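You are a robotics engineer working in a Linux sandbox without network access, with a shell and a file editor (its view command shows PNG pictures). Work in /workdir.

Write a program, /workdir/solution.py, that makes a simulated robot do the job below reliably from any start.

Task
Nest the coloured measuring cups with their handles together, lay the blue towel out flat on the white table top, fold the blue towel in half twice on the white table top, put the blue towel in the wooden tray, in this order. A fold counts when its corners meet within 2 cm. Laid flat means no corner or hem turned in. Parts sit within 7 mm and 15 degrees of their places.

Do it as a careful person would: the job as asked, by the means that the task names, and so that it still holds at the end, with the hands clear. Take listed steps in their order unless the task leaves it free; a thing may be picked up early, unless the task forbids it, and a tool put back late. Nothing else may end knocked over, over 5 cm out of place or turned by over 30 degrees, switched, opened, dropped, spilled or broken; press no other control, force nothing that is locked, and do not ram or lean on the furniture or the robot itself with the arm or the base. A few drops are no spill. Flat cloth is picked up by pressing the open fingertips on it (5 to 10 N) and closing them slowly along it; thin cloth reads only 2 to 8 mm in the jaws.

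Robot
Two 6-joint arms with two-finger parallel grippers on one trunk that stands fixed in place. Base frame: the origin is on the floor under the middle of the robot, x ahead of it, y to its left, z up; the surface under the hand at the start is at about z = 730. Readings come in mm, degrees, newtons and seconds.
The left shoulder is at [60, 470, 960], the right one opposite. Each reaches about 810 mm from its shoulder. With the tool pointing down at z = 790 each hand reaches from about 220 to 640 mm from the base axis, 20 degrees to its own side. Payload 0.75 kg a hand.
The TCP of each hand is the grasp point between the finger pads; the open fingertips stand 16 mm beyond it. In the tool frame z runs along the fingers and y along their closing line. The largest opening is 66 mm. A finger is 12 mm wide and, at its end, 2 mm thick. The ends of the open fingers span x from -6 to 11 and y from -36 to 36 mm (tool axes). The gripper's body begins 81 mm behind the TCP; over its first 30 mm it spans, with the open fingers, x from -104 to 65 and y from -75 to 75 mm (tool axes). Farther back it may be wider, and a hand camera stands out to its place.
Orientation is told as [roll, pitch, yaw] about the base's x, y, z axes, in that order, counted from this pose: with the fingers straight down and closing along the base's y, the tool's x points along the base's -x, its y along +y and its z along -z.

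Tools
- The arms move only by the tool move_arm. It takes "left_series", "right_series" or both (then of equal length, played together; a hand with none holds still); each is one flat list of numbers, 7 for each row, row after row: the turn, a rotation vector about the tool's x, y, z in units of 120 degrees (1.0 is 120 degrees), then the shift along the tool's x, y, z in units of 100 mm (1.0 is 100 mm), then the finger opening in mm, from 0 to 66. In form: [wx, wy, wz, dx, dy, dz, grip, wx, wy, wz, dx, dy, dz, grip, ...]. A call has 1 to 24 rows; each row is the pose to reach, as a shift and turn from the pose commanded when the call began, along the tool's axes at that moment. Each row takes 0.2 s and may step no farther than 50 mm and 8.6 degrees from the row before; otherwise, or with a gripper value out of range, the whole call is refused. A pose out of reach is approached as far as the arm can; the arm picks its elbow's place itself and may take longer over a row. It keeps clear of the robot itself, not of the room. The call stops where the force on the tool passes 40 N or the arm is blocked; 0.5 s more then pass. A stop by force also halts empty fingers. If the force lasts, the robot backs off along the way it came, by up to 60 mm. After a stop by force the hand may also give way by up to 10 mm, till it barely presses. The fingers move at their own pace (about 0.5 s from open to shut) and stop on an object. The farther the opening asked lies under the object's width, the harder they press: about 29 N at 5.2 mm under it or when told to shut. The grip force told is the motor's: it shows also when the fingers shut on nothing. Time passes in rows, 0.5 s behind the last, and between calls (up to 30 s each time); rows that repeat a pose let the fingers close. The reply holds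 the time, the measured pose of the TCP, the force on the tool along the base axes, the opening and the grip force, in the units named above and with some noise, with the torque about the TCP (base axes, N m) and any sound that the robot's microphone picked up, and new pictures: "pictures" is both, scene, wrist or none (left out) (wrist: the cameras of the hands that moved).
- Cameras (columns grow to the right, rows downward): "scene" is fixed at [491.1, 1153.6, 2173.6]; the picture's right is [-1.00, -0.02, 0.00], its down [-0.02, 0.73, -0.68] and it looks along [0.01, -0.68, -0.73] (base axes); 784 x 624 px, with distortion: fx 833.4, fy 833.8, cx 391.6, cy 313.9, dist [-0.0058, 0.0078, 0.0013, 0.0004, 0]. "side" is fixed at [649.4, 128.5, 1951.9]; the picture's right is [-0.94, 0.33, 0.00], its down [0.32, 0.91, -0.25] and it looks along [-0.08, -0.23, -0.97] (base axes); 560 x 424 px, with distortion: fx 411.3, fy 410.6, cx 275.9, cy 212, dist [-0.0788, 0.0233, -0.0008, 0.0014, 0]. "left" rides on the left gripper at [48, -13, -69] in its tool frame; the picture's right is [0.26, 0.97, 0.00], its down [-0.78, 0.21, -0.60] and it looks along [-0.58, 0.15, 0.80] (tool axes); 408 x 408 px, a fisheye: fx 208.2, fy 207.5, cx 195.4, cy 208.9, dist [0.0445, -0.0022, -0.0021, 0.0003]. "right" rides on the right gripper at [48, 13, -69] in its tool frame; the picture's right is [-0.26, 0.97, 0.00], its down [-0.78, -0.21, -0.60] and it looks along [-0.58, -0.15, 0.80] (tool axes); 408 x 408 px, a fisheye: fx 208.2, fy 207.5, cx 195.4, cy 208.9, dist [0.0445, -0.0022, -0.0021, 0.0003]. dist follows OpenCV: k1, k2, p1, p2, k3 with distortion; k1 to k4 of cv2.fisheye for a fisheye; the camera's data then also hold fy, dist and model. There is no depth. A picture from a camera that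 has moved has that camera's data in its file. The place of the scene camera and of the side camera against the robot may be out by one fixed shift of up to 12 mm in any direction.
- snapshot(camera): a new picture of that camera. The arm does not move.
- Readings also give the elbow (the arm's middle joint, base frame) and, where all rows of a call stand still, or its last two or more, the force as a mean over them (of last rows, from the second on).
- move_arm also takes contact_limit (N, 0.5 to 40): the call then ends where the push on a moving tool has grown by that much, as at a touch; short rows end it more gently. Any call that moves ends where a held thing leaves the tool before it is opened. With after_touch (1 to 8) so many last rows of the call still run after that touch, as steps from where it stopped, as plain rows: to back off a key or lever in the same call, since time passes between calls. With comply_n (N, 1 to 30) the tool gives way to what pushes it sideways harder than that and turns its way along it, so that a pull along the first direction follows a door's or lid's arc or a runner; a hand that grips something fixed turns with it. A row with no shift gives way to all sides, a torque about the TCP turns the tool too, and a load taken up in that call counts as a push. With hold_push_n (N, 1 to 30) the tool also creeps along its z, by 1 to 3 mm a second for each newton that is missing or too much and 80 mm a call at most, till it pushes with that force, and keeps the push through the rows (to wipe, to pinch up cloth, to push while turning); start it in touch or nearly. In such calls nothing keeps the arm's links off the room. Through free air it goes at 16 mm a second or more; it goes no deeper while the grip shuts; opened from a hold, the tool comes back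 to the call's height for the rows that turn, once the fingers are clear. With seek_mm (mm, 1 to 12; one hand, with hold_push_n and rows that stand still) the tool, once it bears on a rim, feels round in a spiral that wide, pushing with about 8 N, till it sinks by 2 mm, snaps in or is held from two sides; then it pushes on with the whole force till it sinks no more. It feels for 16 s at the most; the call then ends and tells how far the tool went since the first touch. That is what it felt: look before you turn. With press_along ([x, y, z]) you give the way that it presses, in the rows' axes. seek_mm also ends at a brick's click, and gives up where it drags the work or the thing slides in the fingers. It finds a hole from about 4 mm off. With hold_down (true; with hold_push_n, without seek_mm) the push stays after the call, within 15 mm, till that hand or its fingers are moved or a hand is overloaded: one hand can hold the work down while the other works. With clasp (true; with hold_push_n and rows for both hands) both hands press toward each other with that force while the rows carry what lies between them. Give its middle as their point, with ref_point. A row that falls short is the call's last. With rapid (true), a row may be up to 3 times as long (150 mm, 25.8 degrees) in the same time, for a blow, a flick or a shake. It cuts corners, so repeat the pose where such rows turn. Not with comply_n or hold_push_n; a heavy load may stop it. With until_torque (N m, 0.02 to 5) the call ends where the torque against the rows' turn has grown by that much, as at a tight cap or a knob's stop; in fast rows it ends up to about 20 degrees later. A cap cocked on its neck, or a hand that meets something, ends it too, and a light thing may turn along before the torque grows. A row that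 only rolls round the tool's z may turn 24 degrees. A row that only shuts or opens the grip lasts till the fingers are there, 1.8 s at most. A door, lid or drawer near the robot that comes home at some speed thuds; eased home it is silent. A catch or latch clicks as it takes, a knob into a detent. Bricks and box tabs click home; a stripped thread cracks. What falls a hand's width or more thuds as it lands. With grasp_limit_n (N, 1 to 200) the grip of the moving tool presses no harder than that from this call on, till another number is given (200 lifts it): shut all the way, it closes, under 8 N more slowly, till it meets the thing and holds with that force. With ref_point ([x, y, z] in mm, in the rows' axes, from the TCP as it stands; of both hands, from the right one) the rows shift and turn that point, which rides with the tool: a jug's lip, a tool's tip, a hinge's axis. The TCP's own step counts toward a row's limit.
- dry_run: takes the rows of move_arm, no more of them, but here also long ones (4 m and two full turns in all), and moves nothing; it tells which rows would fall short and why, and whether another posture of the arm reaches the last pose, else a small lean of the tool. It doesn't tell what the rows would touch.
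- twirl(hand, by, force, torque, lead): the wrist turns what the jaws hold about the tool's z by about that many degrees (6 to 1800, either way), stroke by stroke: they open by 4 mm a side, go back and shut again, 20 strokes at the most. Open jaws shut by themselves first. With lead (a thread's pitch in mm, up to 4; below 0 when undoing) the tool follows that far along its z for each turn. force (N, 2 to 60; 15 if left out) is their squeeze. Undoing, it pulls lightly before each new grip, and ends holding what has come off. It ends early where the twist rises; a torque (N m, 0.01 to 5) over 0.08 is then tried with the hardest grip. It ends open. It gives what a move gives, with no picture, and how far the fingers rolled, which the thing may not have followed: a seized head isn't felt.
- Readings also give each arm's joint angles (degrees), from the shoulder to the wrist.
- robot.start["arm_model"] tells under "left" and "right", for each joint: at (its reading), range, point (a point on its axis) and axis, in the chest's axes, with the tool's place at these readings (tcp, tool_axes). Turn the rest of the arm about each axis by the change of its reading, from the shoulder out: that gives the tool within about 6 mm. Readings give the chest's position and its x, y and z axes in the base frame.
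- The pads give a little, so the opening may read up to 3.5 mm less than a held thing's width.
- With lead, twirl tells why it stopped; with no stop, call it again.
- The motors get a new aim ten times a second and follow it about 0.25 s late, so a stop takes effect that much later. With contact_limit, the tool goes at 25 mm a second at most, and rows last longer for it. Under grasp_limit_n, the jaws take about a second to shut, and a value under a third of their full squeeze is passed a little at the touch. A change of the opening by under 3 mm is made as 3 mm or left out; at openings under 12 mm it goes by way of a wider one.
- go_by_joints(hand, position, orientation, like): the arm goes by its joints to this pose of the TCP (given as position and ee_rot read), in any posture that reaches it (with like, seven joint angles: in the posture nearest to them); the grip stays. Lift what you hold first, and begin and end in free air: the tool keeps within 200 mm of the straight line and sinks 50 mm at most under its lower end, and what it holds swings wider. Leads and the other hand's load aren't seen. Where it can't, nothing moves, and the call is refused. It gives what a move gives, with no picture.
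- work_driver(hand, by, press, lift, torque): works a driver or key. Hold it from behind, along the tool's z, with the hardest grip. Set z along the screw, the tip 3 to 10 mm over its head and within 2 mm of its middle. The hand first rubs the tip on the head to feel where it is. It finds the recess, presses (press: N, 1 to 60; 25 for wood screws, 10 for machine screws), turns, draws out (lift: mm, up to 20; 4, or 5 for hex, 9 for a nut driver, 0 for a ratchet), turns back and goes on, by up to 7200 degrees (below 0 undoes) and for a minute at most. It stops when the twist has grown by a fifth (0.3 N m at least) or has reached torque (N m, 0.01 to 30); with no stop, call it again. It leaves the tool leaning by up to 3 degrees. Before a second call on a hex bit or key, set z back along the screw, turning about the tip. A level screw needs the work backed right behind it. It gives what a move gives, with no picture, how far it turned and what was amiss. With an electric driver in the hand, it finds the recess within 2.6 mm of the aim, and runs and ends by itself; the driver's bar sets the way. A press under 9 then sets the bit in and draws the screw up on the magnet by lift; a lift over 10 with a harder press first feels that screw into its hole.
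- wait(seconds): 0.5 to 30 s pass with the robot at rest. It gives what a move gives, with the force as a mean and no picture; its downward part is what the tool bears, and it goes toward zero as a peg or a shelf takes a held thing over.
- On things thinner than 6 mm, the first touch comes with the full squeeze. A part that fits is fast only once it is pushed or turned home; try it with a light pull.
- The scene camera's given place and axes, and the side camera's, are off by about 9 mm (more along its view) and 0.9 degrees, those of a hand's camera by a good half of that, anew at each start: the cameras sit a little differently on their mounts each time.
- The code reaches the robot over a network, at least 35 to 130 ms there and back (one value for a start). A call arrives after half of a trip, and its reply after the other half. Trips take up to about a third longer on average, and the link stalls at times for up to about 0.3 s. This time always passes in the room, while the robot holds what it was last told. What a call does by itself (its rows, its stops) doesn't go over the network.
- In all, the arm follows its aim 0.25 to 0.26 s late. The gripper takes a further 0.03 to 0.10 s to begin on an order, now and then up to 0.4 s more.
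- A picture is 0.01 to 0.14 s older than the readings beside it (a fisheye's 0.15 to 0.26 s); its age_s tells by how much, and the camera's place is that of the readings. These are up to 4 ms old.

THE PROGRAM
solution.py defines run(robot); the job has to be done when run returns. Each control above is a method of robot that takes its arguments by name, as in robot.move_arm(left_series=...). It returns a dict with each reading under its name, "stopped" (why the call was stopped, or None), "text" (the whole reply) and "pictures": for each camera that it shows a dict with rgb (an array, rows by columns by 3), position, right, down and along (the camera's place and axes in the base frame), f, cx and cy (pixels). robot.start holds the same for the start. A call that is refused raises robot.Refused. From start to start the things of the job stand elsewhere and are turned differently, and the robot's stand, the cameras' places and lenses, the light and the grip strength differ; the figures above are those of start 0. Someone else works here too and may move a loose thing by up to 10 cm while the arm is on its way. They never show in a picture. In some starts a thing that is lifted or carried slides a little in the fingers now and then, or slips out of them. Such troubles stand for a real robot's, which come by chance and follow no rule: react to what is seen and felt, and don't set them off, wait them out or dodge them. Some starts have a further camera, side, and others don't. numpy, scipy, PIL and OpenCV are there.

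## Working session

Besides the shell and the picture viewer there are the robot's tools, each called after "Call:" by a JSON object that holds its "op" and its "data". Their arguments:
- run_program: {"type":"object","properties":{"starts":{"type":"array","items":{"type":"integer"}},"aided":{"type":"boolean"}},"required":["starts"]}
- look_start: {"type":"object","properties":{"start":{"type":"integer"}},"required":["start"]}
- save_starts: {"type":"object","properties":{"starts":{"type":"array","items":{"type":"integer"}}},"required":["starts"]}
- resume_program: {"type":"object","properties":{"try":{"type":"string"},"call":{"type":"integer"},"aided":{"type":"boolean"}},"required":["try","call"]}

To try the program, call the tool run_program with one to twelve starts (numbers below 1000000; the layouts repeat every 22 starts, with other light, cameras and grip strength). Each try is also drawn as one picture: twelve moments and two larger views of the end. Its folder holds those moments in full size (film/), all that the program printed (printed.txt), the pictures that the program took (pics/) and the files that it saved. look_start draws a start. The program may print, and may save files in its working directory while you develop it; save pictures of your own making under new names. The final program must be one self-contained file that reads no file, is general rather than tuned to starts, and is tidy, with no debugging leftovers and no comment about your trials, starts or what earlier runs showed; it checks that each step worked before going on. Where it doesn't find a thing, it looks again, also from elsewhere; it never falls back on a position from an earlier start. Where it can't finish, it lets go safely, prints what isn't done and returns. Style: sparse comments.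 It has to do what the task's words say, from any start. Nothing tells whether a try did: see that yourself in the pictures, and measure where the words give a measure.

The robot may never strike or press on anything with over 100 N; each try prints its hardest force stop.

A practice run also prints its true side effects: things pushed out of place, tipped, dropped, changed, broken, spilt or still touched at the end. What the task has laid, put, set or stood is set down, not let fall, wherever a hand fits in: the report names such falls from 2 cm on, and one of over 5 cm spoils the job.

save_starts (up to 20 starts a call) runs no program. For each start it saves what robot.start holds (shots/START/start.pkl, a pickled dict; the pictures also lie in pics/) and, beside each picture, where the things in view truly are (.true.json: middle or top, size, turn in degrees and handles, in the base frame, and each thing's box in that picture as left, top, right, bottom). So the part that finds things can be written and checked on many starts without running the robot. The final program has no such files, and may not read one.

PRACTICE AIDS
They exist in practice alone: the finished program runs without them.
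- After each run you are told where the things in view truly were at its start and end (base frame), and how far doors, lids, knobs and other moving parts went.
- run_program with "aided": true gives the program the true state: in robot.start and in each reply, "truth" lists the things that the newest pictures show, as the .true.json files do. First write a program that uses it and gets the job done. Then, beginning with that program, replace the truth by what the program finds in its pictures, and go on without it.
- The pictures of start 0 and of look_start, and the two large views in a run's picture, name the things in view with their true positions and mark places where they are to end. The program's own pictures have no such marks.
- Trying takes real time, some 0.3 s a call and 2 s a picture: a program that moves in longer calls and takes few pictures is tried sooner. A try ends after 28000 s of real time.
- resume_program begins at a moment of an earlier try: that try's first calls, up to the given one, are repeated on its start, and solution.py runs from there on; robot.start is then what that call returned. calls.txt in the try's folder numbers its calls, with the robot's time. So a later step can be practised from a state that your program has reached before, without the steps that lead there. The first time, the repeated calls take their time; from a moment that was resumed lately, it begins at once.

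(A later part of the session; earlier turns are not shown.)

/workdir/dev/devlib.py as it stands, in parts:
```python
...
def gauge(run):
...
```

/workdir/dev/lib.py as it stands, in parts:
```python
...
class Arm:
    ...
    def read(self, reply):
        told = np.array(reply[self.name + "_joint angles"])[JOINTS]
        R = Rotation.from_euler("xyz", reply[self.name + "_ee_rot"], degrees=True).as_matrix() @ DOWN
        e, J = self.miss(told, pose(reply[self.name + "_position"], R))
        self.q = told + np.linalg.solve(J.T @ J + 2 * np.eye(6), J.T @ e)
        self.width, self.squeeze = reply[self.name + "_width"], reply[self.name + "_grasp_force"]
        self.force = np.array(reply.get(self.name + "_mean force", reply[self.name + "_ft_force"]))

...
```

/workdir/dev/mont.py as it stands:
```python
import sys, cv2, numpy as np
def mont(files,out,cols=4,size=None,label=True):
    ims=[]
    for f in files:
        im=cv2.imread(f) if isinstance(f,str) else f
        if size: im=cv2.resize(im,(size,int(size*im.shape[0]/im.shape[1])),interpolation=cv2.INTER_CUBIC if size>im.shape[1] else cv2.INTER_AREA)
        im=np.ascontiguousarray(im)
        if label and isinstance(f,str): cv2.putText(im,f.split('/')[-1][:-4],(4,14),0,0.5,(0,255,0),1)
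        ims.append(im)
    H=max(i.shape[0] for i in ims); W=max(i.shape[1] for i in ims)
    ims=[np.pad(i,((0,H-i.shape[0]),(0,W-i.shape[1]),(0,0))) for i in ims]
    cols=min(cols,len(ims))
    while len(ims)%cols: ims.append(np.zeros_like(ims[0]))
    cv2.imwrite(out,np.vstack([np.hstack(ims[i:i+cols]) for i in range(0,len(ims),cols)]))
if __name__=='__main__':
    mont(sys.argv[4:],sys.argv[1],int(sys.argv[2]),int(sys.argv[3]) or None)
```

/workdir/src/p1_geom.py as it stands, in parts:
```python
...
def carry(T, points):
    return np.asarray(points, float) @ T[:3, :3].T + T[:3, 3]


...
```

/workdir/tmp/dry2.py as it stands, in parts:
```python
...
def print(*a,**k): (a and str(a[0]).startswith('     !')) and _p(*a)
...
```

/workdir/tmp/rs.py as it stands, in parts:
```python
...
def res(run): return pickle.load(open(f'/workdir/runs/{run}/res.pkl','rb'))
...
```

```bash
cd /workdir; grep -E '^##|hem |flaws|shut' runs/073_start69/dbg.txt | sed -n '/^## r 751/,$p' | grep -vE 'hem .*\] 0\.[0-4]' | cut -c1-170; echo ------; grep -E '^##|hem |flaws|shut' runs/073_start76/dbg.txt | sed -n '/^## t 427/,/^## t 887/p' | grep -vE 'hem .*\] 0\.[0-4]' | cut -c1-200
```

```text
## r 751 1129 open 0.79 top 753.0 sides (427, 169, 406, 184) diag (480, 423) [[542, 95, 741], [534, -332, 733], [366, -351, 731], [363, 54, 753]]
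   flaws [421.7 228.7 425.4 243. ] 16 [1. 0. 6. 7.] [22.  2. -2.  3.]
   hem [ 591.2 -335.7] [583.1  89.6] 0.89 True True 5
   hem [371.8  70.2] [ 363.2 -353.2] 0.89 False True 24
   shut [('left', array([552.,  70., 733.]), 5.8, 8.7), ('right', array([ 562., -324.,  730.]), 4.0, 10.1)]
## r 778 1169 open 0.67 top 763.0 sides (412, 148, 410, 149) diag (465, 407) [[553, 99, 755], [519, -312, 757], [374, -329, 731], [405, 79, 754]]
   flaws [424.  200.1 400.5 200.7] 12 [ 2.  2. 18.  5.] [17.  2. -9. -7.]
   hem [ 572.1 -329. ] [589.1  81.2] 0.88 True True 8
   hem [398.3  83.6] [ 371.8 -331.7] 0.93 False True 8
   shut [('left', array([570.,  56., 733.]), 6.5, 19.8), ('right', array([ 544., -312.,  730.]), 10.8, 14.5)]
## r 805 1217 open 0.52 top 774.0 sides (377, 155, 418, 118) diag (435, 403) [[503, 92, 754], [594, -273, 734], [454, -340, 731], [387, 72, 752]]
   flaws [426.8 146.7 376.5 191.3] 29 [1. 1. 5. 6.] [17.  2.  3. 12.]
   hem [ 587.8 -287.6] [559.1  80.7] 0.63 True True 26
   hem [ 587.8 -287.6] [383.3  66.7] 0.5 True False 72
   hem [383.3  66.7] [ 453.9 -344.2] 0.93 False True 6
   shut [('left', array([414.,  54., 730.]), 4.3, 6.4), ('right', array([ 478., -324.,  730.]), 2.9, 6.7)]
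## r 831 1256 open 0.85 top 756.0 sides (428, 218, 415, 235) diag (487, 469) [[327, 125, 736], [324, -303, 731], [542, -312, 734], [560, 102, 756]]
   flaws [424.4 238.9 424.9 248.6] 6 [1. 7. 2. 1.] [ 0. -3. -2.  1.]
   hem [ 573.9 -313.8] [584.5 110.8] 0.91 True True 6
   hem [335.5 118.6] [ 335.1 -305.8] 0.92 True True 7
   shut [('left', array([363., 107., 730.]), 2.9, 8.6), ('right', array([ 363., -294.,  730.]), 3.1, 5.2)]
## F6 860 1306 open 1.0 top 738.0 sides (434, 297, 432, 294) diag (529, 520) [[275, 155, 734], [256, -279, 731], [553, -295, 731], [568, 137, 731]]
   flaws [430.3 286.7 426.8 291.4] 7 [6. 1. 0. 3.] [2. 1. 2. 1.]
## P8 876 1330 open 1.0 top 737.0 sides (433, 297, 437, 293) diag (530, 521) [[275, 154, 734], [258, -279, 731], [554, -297, 731], [568, 140, 731]]
   flaws [430.7 290.7 431.8 292.2] 8 [6. 3. 2. 3.] [2. 3. 2. 3.]
   flaws [430.7 290.7 431.8 292.2] 8 [6. 3. 2. 3.] [2. 3. 2. 3.]
## h9 900 1371 open 0.52 top 743.0 sides (8, 298, 9, 294) diag (303, 289) [[545, 52, 737], [545, 47, 731], [589, -248, 731], [589, -239, 732]]
   flaws [282.8 189.5 289.5 212.5] 3 [ 3. 20.  2.  1.] [ 3. -5.  3. -0.]
   flaws [282.8 189.5 289.5 212.5] 3 [ 3. 20.  2.  1.] [ 3. -5.  3. -0.]
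   flaws [282.8 189.5 289.5 212.5] 3 [ 3. 20.  2.  1.] [ 3. -5.  3. -0.]
   shut [('right', array([ 420., -258.,  730.]), 4.3, 7.3)]
## t 916 1405 open 0.29 top 819.0 sides (44, 261, 77, 239) diag (294, 213) [[431, 55, 733], [390, 38, 731], [288, -202, 733], [359, -173, 731]]
   flaws [304.3 196.4 150.8 186.2] 16 [20. 26. 94.  2.] [20. 20. -8.  1.]
   shut [('right', array([430.,   6., 732.]), 4.9, 5.6)]
## t 947 1462 open 0.33 top 853.0 sides (322, 132, 251, 203) diag (439, 159) [[357, -348, 805], [304, -37, 739], [353, 85, 731], [405, -160, 747]]
   shut [('left', array([342.,  64., 730.]), 12.4, 15.7)]
   flaws [220.3 315.3 553.1 282.1] 57 [ 2. 21. 66. 39.] [ 5.  7. 74. 19.]
   hem [320.2 -14.7] [ 561.5 -355.3] 0.76 True False 85
   shut [('left', array([356., -14., 731.]), 2.9, 5.5), ('right', array([ 514., -312.,  730.]), 2.3, 15.8)]
## r 1016 1560 open 0.8 top 764.0 sides (391, 185, 402, 207) diag (459, 425) [[549, -320, 731], [521, 70, 734], [337, 87, 735], [342, -315, 731]]
   flaws [425.7 221.5 412.9 234.5] 17 [ 1. 33.  4.  1.] [ 3. -0.  5.  1.]
   hem [ 562.8 -347.7] [575.7  64.7] 0.83 True True 16
   hem [342.5  90. ] [ 348.2 -335.9] 0.89 True False 29
   shut [('left', array([544.,  54., 733.]), 10.3, 14.2), ('right', array([ 532., -332.,  730.]), 4.0, 6.2)]
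## r 1042 1603 open 0.66 top 772.0 sides (393, 163, 406, 146) diag (437, 419) [[546, -295, 731], [547, 97, 762], [387, 112, 735], [400, -294, 731]]
   flaws [430.9 156.1 426.1 195.5] 7 [ 1. 33. 16.  2.] [ 3. -1.  7.  7.]
   hem [ 555.5 -325.6] [584.8  96.4] 0.8 False True 21
   hem [ 580.2 -269.7] [584.8  96.4] 0.67 False True 13
   hem [391.7 113.8] [ 409.9 -317. ] 0.88 True False 29
   hem [ 409.9 -317. ] [584.8  96.4] 0.51 False True 97
   shut [('left', array([418.,  96., 730.]), 3.4, 5.3), ('right', array([ 428., -304.,  730.]), 3.1, 8.9)]
## r 1068 1644 open 0.82 top 754.0 sides (432, 213, 414, 184) diag (484, 449) [[356, -342, 731], [325, 89, 732], [537, 107, 742], [537, -307, 732]]
   flaws [424.6 213.9 431.9 244.3] 8 [4. 2. 0. 7.] [-3.  2.  1.  7.]
   hem [ 573.8 -324.6] [577.4 104.9] 0.85 True True 7
   hem [335.7  82.9] [ 361.  -340.9] 0.94 True True 5
   shut [('left', array([364.,  73., 730.]), 4.1, 4.8), ('right', array([ 388., -328.,  730.]), 3.1, 5.2)]
## F15 1095 1688 open 1.0 top 747.0 sides (436, 292, 419, 284) diag (526, 505) [[253, -282, 731], [275, 153, 731], [567, 140, 731], [537, -278, 747]]
   flaws [433.4 289.5 425.4 285.6] 11 [1. 4. 1. 4.] [ 1.  3. 10. -1.]
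## P9 1111 1711 open 1.0 top 748.0 sides (437, 294, 428, 288) diag (530, 511) [[255, -283, 731], [277, 153, 731], [571, 143, 731], [542, -284, 748]]
   flaws [432.6 289.4 431.  289.7] 9 [2. 2. 1. 1.] [ 2.  1.  9. -2.]
   flaws [433.  289.6 430.6 284.4] 8 [1. 2. 5. 1.] [-1. -1.  9. -1.]
   flaws [432.6 289.4 431.  289.7] 9 [2. 2. 1. 1.] [ 2.  1.  9. -2.]
   hem [ 547.2 -291.3] [573.1 135.4] 0.93 True True 5
   hem [283.8 150.6] [ 261.6 -281.3] 0.94 True True 4
   shut [('left', array([542., 126., 731.]), 2.7, 9.4), ('right', array([ 520., -274.,  730.]), 2.9, 6.2)]
------
## t 427 658 open 0.43 top 853.0 sides (280, 164, 270, 87) diag (338, 252) [[335, -309, 783], [410, -42, 743], [257, 16, 731], [272, -251, 766]]
   shut [('left', array([268., -20., 731.]), 2.9, 8.2)]
   flaws [355.7 234.3 286.8 362.3] 49 [ 4. 12. 48. 68.] [  3.  -5.  -2. 124.]
   hem [299.1 -26.2] [ 544.2 -284. ] 0.74 True True 40
   shut [('left', array([332., -24., 730.]), 3.4, 5.4), ('right', array([ 516., -240.,  730.]), 11.2, 13.9)]
## r 499 765 open 0.49 top 770.0 sides (323, 209, 311, 70) diag (352, 259) [[546, -255, 731], [531, 68, 731], [327, 21, 731], [555, -189, 754]]
   flaws [445.1   9.  435.  248.6] 11 [ 2. 44. 40. 14.] [-1. 10. 21.  8.]
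   hem [ 547.6 -347.2] [574.9  64.1] 0.69 False True 27
   shut [('left', array([556.,  36., 733.]), 5.2, 7.6), ('right', array([ 540., -298.,  730.]), 6.2, 10.6)]
## r 527 815 open 0.52 top 765.0 sides (311, 202, 301, 76) diag (335, 242) [[544, -237, 731], [519, 73, 743], [325, 17, 731], [566, -164, 731]]
   flaws [220.1 242.1 438.7 242.1] 39 [ 4. 41. 45. 11.] [-1.  7. 38.  9.]
   hem [ 559.9 -331.4] [562.5  62.2] 0.7 False True 43
   shut [('left', array([530.,  46., 733.]), 5.1, 6.9), ('right', array([ 560., -290.,  730.]), 6.0, 7.4)]
## r 556 861 open 0.48 top 762.0 sides (346, 128, 415, 69) diag (355, 414) [[530, -256, 733], [536, 90, 738], [409, 78, 731], [514, -323, 736]]
   flaws [379.7 103.1 402.5 159.7] 6 [ 3. 40.  3.  5.] [-1. -7. -2.  5.]
   hem [ 599.9 -317.2] [574.6  82.9] 0.69 True True 19
   hem [574.6  82.9] [ 509.7 -312.9] 0.56 True False 73
   hem [416.4  73. ] [ 509.7 -312.9] 0.67 True False 37
   shut [('left', array([446.,  62., 730.]), 0.3, 0.0), ('right', array([ 524., -290.,  730.]), 2.3, 15.8)]
## !nch_missed_t 566 886 open 0.48 top 760.0 sides (355, 129, 423, 58) diag (367, 413) [[526, -267, 733], [537, 88, 737], [408, 80, 730], [529, -325, 738]]
   flaws [395.9  96.1 394.3 160.6] 9 [ 1. 37.  8.  5.] [-2. -3. -6.  6.]
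   hem [ 607.7 -308.6] [573.1  82. ] 0.73 True True 18
   hem [573.1  82. ] [ 519.6 -317.4] 0.54 True False 76
   hem [414.4  75.5] [ 519.6 -317.4] 0.64 True False 42
   shut [('left', array([448.,  60., 730.]), 3.6, 5.1), ('right', array([ 542., -291.,  730.]), 6.5, 11.2)]
## r 603 939 open 0.51 top 766.0 sides (339, 156, 411, 207) diag (393, 284) [[534, -289, 734], [415, 28, 733], [551, 104, 733], [332, -244, 737]]
   flaws [279.4 236.2 513.3 212.1] 36 [19.  0. 11. 63.] [-2. -1. 15. 59.]
   hem [553.5 109.2] [ 339.8 -245. ] 0.82 False True 55
   shut [('left', array([544.,  76., 732.]), 9.4, 14.5), ('right', array([ 372., -246.,  730.]), 3.0, 5.3)]
## r 632 990 open 0.73 top 770.0 sides (423, 121, 409, 198) diag (442, 445) [[336, -303, 736], [393, 116, 731], [513, 102, 735], [534, -306, 735]]
   flaws [404.9 230.3 406.8 185.2] 9 [ 3. 15.  5.  6.] [ 1. -3.  0.  2.]
   hem [ 570.5 -306.7] [565.6  99.3] 0.87 True True 10
   hem [378.3 114.8] [ 344.5 -288.5] 0.92 True False 19
   shut [('left', array([408., 102., 730.]), 5.9, 6.4), ('right', array([ 372., -276.,  730.]), 2.7, 8.1)]
## r 658 1032 open 0.75 top 756.0 sides (432, 119, 418, 211) diag (451, 457) [[535, -341, 735], [516, 91, 734], [397, 88, 731], [325, -324, 734]]
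   flaws [418.1 243.  432.2 176.8] 19 [24. 19.  8.  1.] [-11.   8.  -1.   1.]
   hem [ 561.9 -340.6] [572.7  91.6] 0.9 True True 8
   hem [386.3  85.8] [ 329.8 -323.8] 0.85 True True 17
   shut [('left', array([414.,  74., 730.]), 2.7, 8.1), ('right', array([ 359., -317.,  730.]), 4.0, 8.1)]
## F108 687 1079 open 0.87 top 759.0 sides (431, 181, 432, 296) diag (464, 514) [[543, -284, 731], [543, 147, 740], [362, 143, 731], [247, -273, 734]]
   flaws [439.4 304.  426.7 211.4] 28 [ 5. 30.  2.  0.] [ 7. 16. -1. -0.]
   hem [ 535.1 -282.6] [543.7 144.1] 0.94 True True 5
   hem [335.6 151.7] [ 249.5 -272.5] 0.72 True True 13
   shut [('left', array([514., 132., 730.]), 2.7, 16.2), ('right', array([ 506., -270.,  730.]), 2.9, 8.0)]
## r 714 1122 open 0.81 top 765.0 sides (419, 244, 426, 207) diag (480, 477) [[550, -327, 731], [568, 92, 731], [324, 97, 734], [343, -329, 738]]
   flaws [419.4 233.4 422.3 250.4] 16 [ 5.  2. 12.  5.] [-3.  2.  2.  2.]
   hem [ 575.5 -329.6] [582.5  92.2] 0.89 True True 8
   hem [332.1  90.7] [ 345.2 -328.5] 0.92 True True 12
   shut [('left', array([360.,  79., 730.]), 3.0, 6.7), ('right', array([ 372., -315.,  730.]), 2.9, 6.9)]
## F6 741 1166 open 1.0 top 737.0 sides (432, 297, 435, 293) diag (527, 521) [[539, -304, 731], [579, 126, 736], [284, 157, 732], [247, -276, 734]]
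   flaws [432.7 283.4 426.9 289.8] 5 [3. 3. 4. 1.] [ 3.  2. -0.  0.]
## P5 757 1190 open 1.0 top 737.0 sides (433, 297, 435, 292) diag (526, 522) [[538, -304, 731], [579, 127, 735], [284, 157, 732], [247, -276, 734]]
   flaws [433.3 285.  428.8 285.9] 5 [1. 4. 3. 2.] [1. 2. 0. 1.]
   flaws [433.3 285.  428.8 285.9] 5 [1. 4. 3. 2.] [1. 2. 0. 1.]
## h11 781 1234 open 0.51 top 747.0 sides (11, 296, 6, 294) diag (299, 292) [[580, -250, 732], [589, -246, 737], [544, 47, 733], [542, 42, 731]]
   flaws [285.1 213.8 281.8 215. ] 4 [0. 3. 2. 1.] [ 2.  2.  0. -0.]
   flaws [285.1 213.8 281.8 215. ] 4 [0. 3. 2. 1.] [ 2.  2.  0. -0.]
## q25 829 1312 open 0.27 top 753.0 sides (25, 14, 9, 20) diag (16, 7) [[359, -7, 731], [383, 1, 731], [372, -1, 739], [378, -3, 733]]
   flaws [203.1 145.9 215.1 151.6] 4 [3. 9. 3. 3.] [6. 1. 5. 5.]
   flaws [203.1 145.9 215.1 151.6] 4 [3. 9. 3. 3.] [6. 1. 5. 5.]
## s39- 862 1370 open 0.27 top 769.0 sides (29, 15, 15, 27) diag (39, 3) [[576, -446, 753], [583, -469, 737], [584, -483, 742], [581, -469, 739]]
   flaws [193.5 147.9 199.2 147.7] 6 [11. 23.  9.  2.] [0. 2. 4. 8.]
   flaws [193.5 147.9 199.2 147.7] 6 [11. 23.  9.  2.] [0. 2. 4. 8.]
   flaws [193.5 147.9 199.2 147.7] 6 [11. 23.  9.  2.] [0. 2. 4. 8.]
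   shut [('right', array([ 536., -596.,  730.]), 12.2, 14.0)]
## t 887 1414 open 0.22 top 832.0 sides (113, 89, 44, 44) diag (82, 80) [[438, -179, 731], [327, -158, 731], [379, -215, 776], [398, -194, 742]]
```

```bash
cd /workdir; cat tmp/rs.py; cat dev/devlib.py; cat dev/ybase.py
```

```text
exec(open('/workdir/tmp/vw.py').read())
import glob
def res(run): return pickle.load(open(f'/workdir/runs/{run}/res.pkl','rb'))
def runs(p): return sorted([d.split('/')[-1] for d in glob.glob(f'/workdir/runs/{p}*')],key=lambda s:int(s.split('start')[1]))
def pic(log,call,cam):
    for j in range(call,call-4,-1):
        n,k,r=log[j]
        if n=='snapshot' and k['camera']==cam: return r['pictures'][cam]
def crop(p,centre,half,size):
    v=View(p); u=v.project(np.array(centre,float)); u=u.round().astype(int); im=np.pad(v.rgb,((200,200),(200,200),(0,0)))[u[1]+200-half:u[1]+200+half,u[0]+200-half:u[0]+200+half,::-1]
    return np.ascontiguousarray(cv2.resize(im,(size,size),interpolation=cv2.INTER_CUBIC))
def sheet(ims,cols,name='m'):
    ims=list(ims)
    while len(ims)%cols: ims.append(0*ims[0])
    cv2.imwrite(f'/workdir/tmp/{name}.png',np.vstack([np.hstack(ims[i:i+cols]) for i in range(0,len(ims),cols)]))
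def label(im,s,y=18,c=(0,0,220)): cv2.putText(im,s,(4,y),0,0.55,c,2); return im

import pickle, time, copy
np.set_printoptions(precision=1, suppress=True, linewidth=200)
say=print
_dbg=[]
def print(*a,**k):
    if 'View' in globals() and not _dbg and QUIET: _dbg.append(open('dbg.txt','w'))
    say(*a,**(dict(file=_dbg[0],flush=True) if _dbg else {}))
QUIET=False
class Timeout(BaseException): pass
class Rec:
    limit=1e9
    def __init__(s, robot):
        s.rig=None; s.base=0; s.robot=robot; s.start=robot.start; s.Refused=robot.Refused; s.log=[('start',{},robot.start)]; s.last=robot.start; s.t=robot.start.get('t',0)
    def __getattr__(s,name):
        f=getattr(s.robot,name)
        def g(**kw):
            if s.t>s.limit: raise Timeout()
            t0=time.time(); r=f(**kw); r['wall']=time.time()-t0; r['arms']=copy.deepcopy([a.__dict__ for a in s.rig.arms]) if s.rig else None; s.log.append((name,kw,r)); s.last=r; s.t=r.get('t',s.t); r.get('stopped') and print('STOP',r['stopped'][:60]); return r
        return g
    def save(s): print('wall',round(sum(r.get('wall',0) for _,_,r in s.log[1:])),'pics',round(sum(r.get('wall',0) for n,_,r in s.log[1:] if n=='snapshot')),'sim',round(s.t-s.start['t'])); pickle.dump(s.log,open('log.pkl','wb'))
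def towel_truth(rec,cam='side'):
    r=rec.snapshot(camera=cam)
    for o in r.get('truth',[]) if isinstance(r.get('truth'),list) else r.get('truth',{}).get('things',[]):
        if 'towel' in o['name']: return o
def things(r):
    t=r.get('truth',[]); return t['things'] if isinstance(t,dict) else t
def true_cups(truth):
    out={}
    D=[120,90,82,70,61,52,39]
    for o in truth:
        if 'measure' in o['name']:
            i=int(np.argmin([abs(o['size'][1]-d) for d in D])); a=math.radians(o['yaw'])
            out[i]=np.array([o['centre'][0]-25*math.cos(a),o['centre'][1]-25*math.sin(a),o['yaw'],*o['foot_top_z'],o['tilt']])
    return out
def keep(obj,name='state.pkl'):
    rig=obj.rig; rb=rig.robot; rig.robot=None
    d=dict(arms=[a.__dict__ for a in rig.arms],cups=[{k:v for k,v in c.__dict__.items() if k not in('pinches','stations')} for c in obj.cups],bare=obj.bare)
    pickle.dump(d,open(name,'wb')); rig.robot=rb
def restore(rec,path):
    d=pickle.load(open(path,'rb'))
    rig=Rig.__new__(Rig); rig.robot=rec; rig.stopped=None; rig.arms=[]
    for a in d['arms']:
        arm=Arm.__new__(Arm); arm.__dict__.update(a); rig.arms.append(arm)
    rig.left,rig.right=rig.arms; rec.rig=rig
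    return rig,d
def gauge(run):
    d=pickle.load(open(f'/workdir/runs/{run}/survey.pkl','rb')); s=int(run.split('start')[1])%22
    import json,glob
    tr={}
    for f in glob.glob(f'/workdir/shots/{s}/pics/*.true.json'):
        t=json.load(open(f)); tr.update(true_cups(t['things'] if isinstance(t,dict) else t))
    ks=[k for k in tr if d['cups'][k]['pose'] is not None]
    A=np.array([tr[k][:2] for k in ks]); B=np.array([d['cups'][k]['pose'][:2,3] for k in ks])
    a,b=A-A.mean(0),B-B.mean(0); th=math.atan2((a[:,0]*b[:,1]-a[:,1]*b[:,0]).sum(),(a*b).sum())
    G=pose((0,0,0),turn(UP*math.degrees(th))); G[:2,3]=B.mean(0)-G[:2,:2]@A.mean(0)
    return G
def tw(rec,G,label='',cam='side'):
    o=towel_truth(rec,cam)
    if o is None: print(label,'towel not in view'); return None
    c=carry(G,o['own_corners']); print(label,'call',len(rec.log)-1+rec.base,c.round().astype(int).tolist(),'open',o['lies_open'],'top',o['top_z'],{k:v for k,v in o.items() if k not in('name','centre','corners','top_z','own_corners','lies_open','box')} or ''); return c
def resume(rec,run,call):
    """call: number in calls.txt of that run"""
    log=pickle.load(open(f'/workdir/runs/{run}/log.pkl','rb'))
    total=int(open(f'/workdir/runs/{run}/calls.txt').read().strip().split('\n')[-1].split()[0]); i=call-(total-(len(log)-1)); assert i>0
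    rig=Rig.__new__(Rig); rig.robot=rec; rig.stopped=None; rig.arms=[]
    for a in log[i][2]['arms']:
        arm=Arm.__new__(Arm); arm.__dict__.update(a); rig.arms.append(arm)
    rig.left,rig.right=rig.arms; rec.rig=rig; rec.base=call
    if 'left_width' in log[i][2]: rig.note(log[i][2])
    return rig
def report(rig): print('   ',*[f'{a.name} {tip_of(a.tool())} err {a.tool()[:3,3]-a.wanted()[:3,3]} w {a.width} g {a.squeeze} f {a.force};' for a in rig.arms])
def shots(rig,*names):
    rig.note(rig.robot.wait(seconds=0.5))
    for n in names: rig.robot.snapshot(camera=n)
def meets(c): print('   meet 0-3',(c[0]-c[3]).round(),'1-2',(c[1]-c[2]).round(),'0-1',(c[0]-c[1]).round(),'3-2',(c[3]-c[2]).round())
def spread4(c): return round(max(norm(a-b) for a in c for b in c))
def truth_of(rec):
    for n,k,r in rec.log[::-1]:
        for o in things(r):
            if 'towel' in o['name']:
                c=np.array(o['own_corners']); d=lambda i,j:round(norm(c[i]-c[j]))
                return f"open {o['lies_open']} top {o['top_z']} sides {d(0,1),d(1,2),d(2,3),d(3,0)} diag {d(0,2),d(1,3)} {c.astype(int).tolist()}"
        if n=='snapshot': break
    return ''

def truth_towel(rec):
    for n,k,r in rec.log[::-1][:12]:
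        for o in things(r):
            if 'towel' in o['name']: return o
def flaw(o):
    """how far each own corner is from the best fitting true rectangle"""
    c=np.array(o['own_corners'])[:,:2]; best=None
    for m in (1,-1):
        A=np.array([[-215,-146*m],[215,-146*m],[215,146*m],[-215,146*m]],float); w=np.ones(4)
        for _ in range(12):
            a,b=A-w@A/w.sum(),c-w@c/w.sum(); th=math.atan2((w*(a[:,0]*b[:,1]-a[:,1]*b[:,0])).sum(),(w[:,None]*a*b).sum())
            e=norm(a@turn(UP*math.degrees(th))[:2,:2].T-b); w=1/(9+e**2)
        if best is None or e.sum()<best.sum(): best=e
    order=sorted(range(4),key=lambda k:(c[k,0]>c[:,0].mean(),-c[k,1]))
    return best[order].round().astype(int)
RES=[]
def probe(rig,label,*cams):
    rec=rig.robot
    if not hasattr(rec,'log'): return
    if cams!=('scene',): rig.note(rec.wait(seconds=0.5))
    for c in cams: rec.snapshot(camera=c)
    note(rec,label,w=[a.width for a in rig.arms],sq=[a.squeeze for a in rig.arms],tips=[tip_of(a.tool()) for a in rig.arms])
def note(rec,label,**k):
    o=None
    for n,kw,r in rec.log[::-1]:
        if n!='snapshot' or o is not None: break
        o=next((x for x in things(r) if 'towel' in x['name']),None)
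    RES.append(dict(label=label,call=len(rec.log)-1,t=rec.t,o=o,**k))
import os,glob,traceback
RUN,CALL='066_start72',514
def pop():
    for f in sorted(glob.glob('/workdir/tmp/q/*.todo')):
        try: os.rename(f,f[:-5]+'.done'); return open(f[:-5]+'.done').read()
        except OSError: pass
class Lab(Towel):
    def setup(s,rec):
        s.rec=rec; s.G=gauge('055_start72'); s.heights=np.zeros(MAP.shape[:2],np.float32); s.lane=(-400,200); s.near=205
    def corners(s):
        s.rec.snapshot(camera='scene'); return carry(s.G,truth_towel(s.rec)['own_corners'])
    def tell(s,name,d=None):
        c=s.corners(); o=truth_towel(s.rec)
        if d is None: say(name,round(s.rec.t),'h',round(norm(c[0]-c[3])),round(norm(c[1]-c[2])),'|',round(norm(c[0]-c[1])),round(norm(c[2]-c[3])),(c-[0,0,730]).round().astype(int).tolist(),'top',o['top_z']); return c
        m=c[:3].mean(0); say(name,round(s.rec.t),'q',spread4(c),'q3',spread4(c[:3]),np.c_[(c-m)@heading(d),(c-m)@heading(d+90),c[:,2]-730].round().astype(int).tolist(),'top',o['top_z'],[a.width for a in s.rig.arms]); return c
    def shot(s,name,*cams):
        s.rig.note(s.rec.wait(seconds=0.5))
        for c in cams: s.rec.snapshot(camera=c)
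        note(s.rec,name,tips=[tip_of(a.tool()) for a in s.rig.arms],w=[a.width for a in s.rig.arms])
    def finish1(s):
        cr=[e for e in pickle.load(open(f'/workdir/runs/{RUN}/res.pkl','rb')) if e['label']=='crease' and e['call']<CALL][-1]; ends=cr['ends']
        s.find_crease=lambda *a:(ends.mean(0),norm(ends[1]-ends[0]),bearing(ends[1]-ends[0])+90,cr['leans']); s.pinch_crease=lambda *a:None
        s.fold_once(None); del s.find_crease,s.pinch_crease
    def ab(s,name):
        c=s.corners(); say(name,round(s.rec.t),'q',spread4(c),(c-[0,0,730]).round().astype(int).tolist(),'tips',[(tip_of(a.tool())-[0,0,730]).round().astype(int).tolist() for a in s.rig.arms],[a.width for a in s.rig.arms],'top',truth_towel(s.rec)['top_z']); return c
    def grabtest(s,depth,opening,thickness,push,end=14,share=0.5,k=2,lift=True):
        rig,R=s.rig,s.rig.right; box=s.scan().rectangle(); park(rig,rig.left); c0=s.ab('before'); a,b=box[k],box[k-3]; inward=bearing(b-a)+90; pin=a+share*(b-a)+depth*heading(inward); d=-heading(inward)
        lean=next((l for l in range(0,40,3) if strain(R,astride(pin,inward,end,thickness,l))<570),40); P=lambda o:astride(pin,inward,o,thickness,lean)
        hover(rig,{R:P(opening)},opening); alight(rig,{R:P(opening)}); s.shot('take0','right')
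        os_=steps(opening,end); stroke(rig,{R:[shifted(P(o),UP*2) for o in os_]},os_,push); s.shot('take1','right'); s.ab('rubbed'); nip(rig,[R]); s.shot('take2','right','scene'); s.ab('taken')
        T=R.wanted(); sweep(rig,[{R:outstretched(R,shifted(T,x*d+UP*h))} for x,h in((0,12),(-20,60),(10,60),(50,60))],15); s.shot('drag','right','scene'); s.ab('dragged')
        sweep(rig,[{R:outstretched(R,shifted(T,x*d+UP*h))} for x,h in((60,30),(70,5))],15); rig.fingers([R],24); rig.move(R,*[outstretched(R,shifted(T,x*d+UP*h)) for x,h in((78,15),(88,40),(88,90))],step=10); s.shot('free','scene'); s.ab('free')
    def reopen(s):
        rub(s.rig,s.rig.arms,52,4); rise(s.rig,s.rig.arms)
def run(robot):
    global QUIET; QUIET=True
    global RUN,CALL; code=pop(); RUN,CALL=code.split()[1],int(code.split()[2]); rec=Rec(robot); rig=resume(rec,RUN,CALL); T=Lab(rig,[]); T.setup(rec); t0=time.time()
    try: exec(code,dict(globals(),T=T,rig=rig,rec=rec,L=rig.left,R=rig.right))
    except Exception as e: say(traceback.format_exc()[-500:])
    finally: rec.save(); pickle.dump(RES,open('res.pkl','wb')); say('clock',round(t0)%10000,round(time.time())%10000)
```

```bash
cd /workdir; cat tmp/vw.py | head -60; cat tmp/y.py; python3 - <<'E'
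exec(open('/workdir/tmp/rs.py').read())
r='073_start76'; R=res(r); G=gauge(r)
for e in R:
    if 1180<e['t']<1380:
        o=e.get('truth') or e['o']
        print(e['label'],e['call'],round(e['t']),{k:(np.round(v).astype(int).tolist() if isinstance(v,(np.ndarray,list,float)) and k not in('laid','w','sq') and v is not None and len(np.shape(v))<3 and np.isfinite(np.array(v,float)).all() else v) for k,v in e.items() if k not in('label','call','t','o','truth','w' if e['label']=='pinch' else '')}, o and carry(G,o['own_corners']).round().astype(int).tolist())
E
```

```text
import sys
exec(open('/workdir/dev/lib.py').read()); exec(open('/workdir/dev/devlib.py').read())
sys.path.insert(0,'/workdir/dev')
from mont import mont
def load(run): return pickle.load(open(f'/workdir/runs/{run}/log.pkl','rb'))
def mkarm(d):
    a=Arm.__new__(Arm); a.offset=np.zeros(3); a.__dict__.update(d); return a
def views_of(log,errs=None):
    out=[]
    for j,(n,k,r) in enumerate(log):
        if n=='snapshot' and k['camera'] in('left','right') and r.get('arms'):
            i=['left','right'].index(k['camera']); a=mkarm(r['arms'][i])
            if errs: a.errors,a.mount=errs[i]['errors'],errs[i]['mount']
            v=View(r['pictures'][k['camera']]); v.arm,v.q=a,a.q.copy(); v.pose=a.camera(v.q); v.j=j; v.opening=a.width; v.truth=things(r); out.append(v)
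    return out
def draw(ch,views,truth=None,xr=(760,170),yr=(260,-440),level=TABLE+1,extra=()):
    im=np.stack([mosaic(views,lambda v:np.ascontiguousarray(v.image[...,c]),level)[0] for c in (2,1,0)],-1)
    xs=np.arange(xr[0],xr[1],-1.); ys=np.arange(yr[0],yr[1],-1.)
    P=np.stack([*np.meshgrid(xs,ys,indexing='ij'),np.zeros((len(xs),len(ys)))],-1)
    im=np.ascontiguousarray(np.uint8((on_map(np.float32(im),P)*190).clip(0,255)))
    px=lambda p:(int(round(yr[0]-p[1])),int(round(xr[0]-p[0])))
    if ch.found:
        cv2.polylines(im,[np.array([px(p) for p in ch.outline])],True,(0,160,0),1)
        for c in ch.corners:
            cv2.line(im,px(c.tip),px(c.tip+40*heading(c.inward)),(0,0,255) if c.square else (0,200,255),2); cv2.putText(im,f'{c.angle:.0f}/{c.blunt:.0f}',px(c.tip),0,0.55,(0,0,0),2)
    if truth is not None:
        for i,p in enumerate(truth): cv2.circle(im,px(p),4,(255,0,255),1); cv2.putText(im,str(i),px(p+[14,14,0]),0,0.6,(255,0,255),2)
    for p in extra: cv2.circle(im,px(p),5,(0,255,255),-1)
    return im
def tcorn(v,G):
    for o in v.truth:
        if 'towel' in o['name']: return carry(G,o['own_corners'])
exec(open('/workdir/tmp/rs.py').read())
def ysheet(rs,cols=6,size=300,only=None,half=110):
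    ims=[]
    for r in rs:
        r=runs(r)[0]; log=load(r)
        for e in res(r):
            if 'tips' not in e or only and not re.match(only,e['label']): continue
            for j in range(e['call']-2,e['call']+1):
                n,k,x=log[j]
                if n!='snapshot' or any(log[i][0]!='snapshot' for i in range(j,e['call']+1)): continue
                p=x['pictures'][k['camera']]; o=[t for t in things(x) if 'towel' in t['name']]
                if k['camera'] in('scene','side'): im=crop(p,o[0]['centre'] if o else (420,-90,760),half if k['camera']=='scene' else int(half*0.75),size)
                else: im=np.ascontiguousarray(cv2.resize(p['rgb'][...,::-1],(size,size),interpolation=cv2.INTER_AREA if size<408 else cv2.INTER_CUBIC))
                ims.append(label(im,r[:3]+' '+e['label']))
    sheet(ims,cols)
if __name__=='__main__':
    a=[x for x in sys.argv[1:] if '=' not in x]; k={x.split('=')[0]:(int(x.split('=')[1]) if x.split('=')[1].isdigit() else x.split('=')[1]) for x in sys.argv[1:] if '=' in x}; ysheet(a,**k)
scan 757 1190 {'share': 1, 'used': 'P', 'laid': [False, False, False, False, False, False, True, False, True]} [[540, -308, 731], [584, 123, 735], [289, 155, 732], [249, -278, 734]]
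flat 757 1190 {'ok': True, 'flaw': [5, 1, 2, 2], 'far': (np.float64(8.270437060635743), np.float64(2.191612284421149))} [[540, -308, 731], [584, 123, 735], [289, 155, 732], [249, -278, 734]]
fold1 757 1190 {'box': [[292, 154, 730], [252, -274, 730], [536, -301, 730], [576, 125, 730]]} [[540, -308, 731], [584, 123, 735], [289, 155, 732], [249, -278, 734]]
crease 762 1198 {'ends': [[290, -61, 730], [538, -87, 730]], 'shifts': [0, -1], 'stripe': 7, 'box': [[292, 154, 730], [252, -274, 730], [536, -301, 730], [576, 125, 730]], 'leans': [23, 26]} [[540, -308, 731], [584, 123, 735], [289, 155, 732], [249, -278, 734]]
scan 781 1234 {'share': 0, 'used': 'h', 'laid': []} [[582, -254, 732], [591, -250, 737], [548, 43, 733], [546, 38, 731]]
folded 781 1234 {'folds': 1, 'ok': np.True_, 'flaws': (np.float64(6.230564229811421), np.float64(1.6367196327062754))} [[582, -254, 732], [591, -250, 737], [548, 43, 733], [546, 38, 731]]
fold2 781 1234 {'box': [[339, 7, 730], [381, -276, 730], [591, -240, 730], [550, 41, 730]]} [[582, -254, 732], [591, -250, 737], [548, 43, 733], [546, 38, 731]]
out 797 1263 {'w': [65.4, 2.3], 'sq': [0.0, 16.2], 'tips': [[515, 22, 751], [447, -52, 870]]} [[582, -253, 732], [591, -249, 737], [547, 42, 736], [543, 38, 731]]
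bite 804 1274 {'w': [2.6, 2.3], 'sq': [9.9, 16.5], 'tips': [[519, 7, 742], [379, -20, 801]]} [[582, -253, 731], [590, -249, 737], [552, 30, 770], [543, 32, 750]]
uhang 807 1282 {'w': [2.6, 2.5], 'sq': [11.0, 16.8], 'tips': [[324, 12, 1035], [284, -151, 1037]]} [[318, 10, 761], [330, 18, 770], [312, 50, 1059], [304, 36, 1039]]
upeek 812 1291 {'guess': [385, 10, 730], 'corner': [385, -2, 730], 'ahead': 14, 'tips': [[442, -39, 791], [403, -201, 793]]} [[372, -13, 731], [396, -7, 731], [428, -2, 814], [427, -8, 800]]
uclosed 816 1295 {'w': [2.9, 2.5], 'sq': [7.7, 16.2], 'tips': [[413, -47, 742], [387, -210, 741]]} [[373, -13, 731], [397, -6, 731], [404, -9, 769], [397, -16, 748]]
scan 829 1312 {'share': 0, 'used': 'q', 'laid': []} [[363, -10, 731], [387, -2, 731], [376, -4, 739], [382, -6, 733]]
folded 829 1312 {'folds': 2, 'ok': np.True_, 'flaws': (np.float64(9.578056655672015), np.float64(6.092399061506207))} [[363, -10, 731], [387, -2, 731], [376, -4, 739], [382, -6, 733]]
stow 829 1312 {'box': [[371, -3, 730], [362, -212, 730], [505, -226, 730], [525, -15, 730]]} [[363, -10, 731], [387, -2, 731], [376, -4, 739], [382, -6, 733]]
taken 844 1336 {'w': [65.9, 12.3], 'sq': [0.0, 15.1], 'tips': [[297, 334, 983], [477, -120, 734]]} [[373, -8, 731], [399, -2, 731], [386, -3, 737], [393, -5, 733]]
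landed 848 1348 {'w': [65.9, 11.4], 'sq': [0.0, 14.6], 'tips': [[297, 334, 984], [465, -583, 751]]} [[577, -450, 753], [584, -473, 737], [585, -487, 742], [581, -473, 739]]
stowed 862 1370 {'ok': np.False_, 'tray': [[1, 0, 0, 664], [0, 1, 0, 358], [0, 0, 1, 736], [0, 0, 0, 1]]} [[577, -450, 753], [584, -473, 737], [585, -487, 742], [582, -473, 739]]
scan 870 1378 {'share': 0, 'used': None, 'laid': []} [[577, -450, 753], [584, -473, 737], [585, -487, 742], [582, -473, 739]]
folded 870 1378 {'folds': 2, 'ok': False, 'flaws': (23.237912932949484, np.float64(7.510583379822225))} [[577, -450, 753], [584, -473, 737], [585, -487, 742], [582, -473, 739]]
```

```bash
cd /workdir; grep -E 'tray|^## (q|s|N|t 887)' runs/073_start76/dbg.txt | cut -c1-120; grep -E 'tray' runs/073_start69/dbg.txt; python3 tmp/y.py 073_start76 cols=4 size=400 half=70
```

```text
## N341/0 243 341 open 0.19 top 813.0 sides (144, 100, 224, 159) diag (67, 271) [[482, -263, 731], [426, -396, 731], [49
   tray 0.7 (array([ 468., -546.]), -6)
   tray 0.69 (array([ 468., -546.]), -6)
   tray 0.72 (array([ 466., -546.]), -6)
   tray 0.71 (array([ 468., -546.]), -6)
## q25 829 1312 open 0.27 top 753.0 sides (25, 14, 9, 20) diag (16, 7) [[359, -7, 731], [383, 1, 731], [372, -1, 739], [
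   tray 0.73 (array([ 466., -546.]), -6)
   tray 0.54 (array([ 466., -546.]), -6)
   tray 0.55 (array([660., 356.]), 0)
   tray 0.54 (array([662., 356.]), 0)
   tray 0.54 (array([664., 358.]), 0)
## s39- 862 1370 open 0.27 top 769.0 sides (29, 15, 15, 27) diag (39, 3) [[576, -446, 753], [583, -469, 737], [584, -483
## t 887 1414 open 0.22 top 832.0 sides (113, 89, 44, 44) diag (82, 80) [[438, -179, 731], [327, -158, 731], [379, -215,
   tray 0.75 (array([ 544., -510.]), -3)
   tray 0.76 (array([ 544., -510.]), -3)
```

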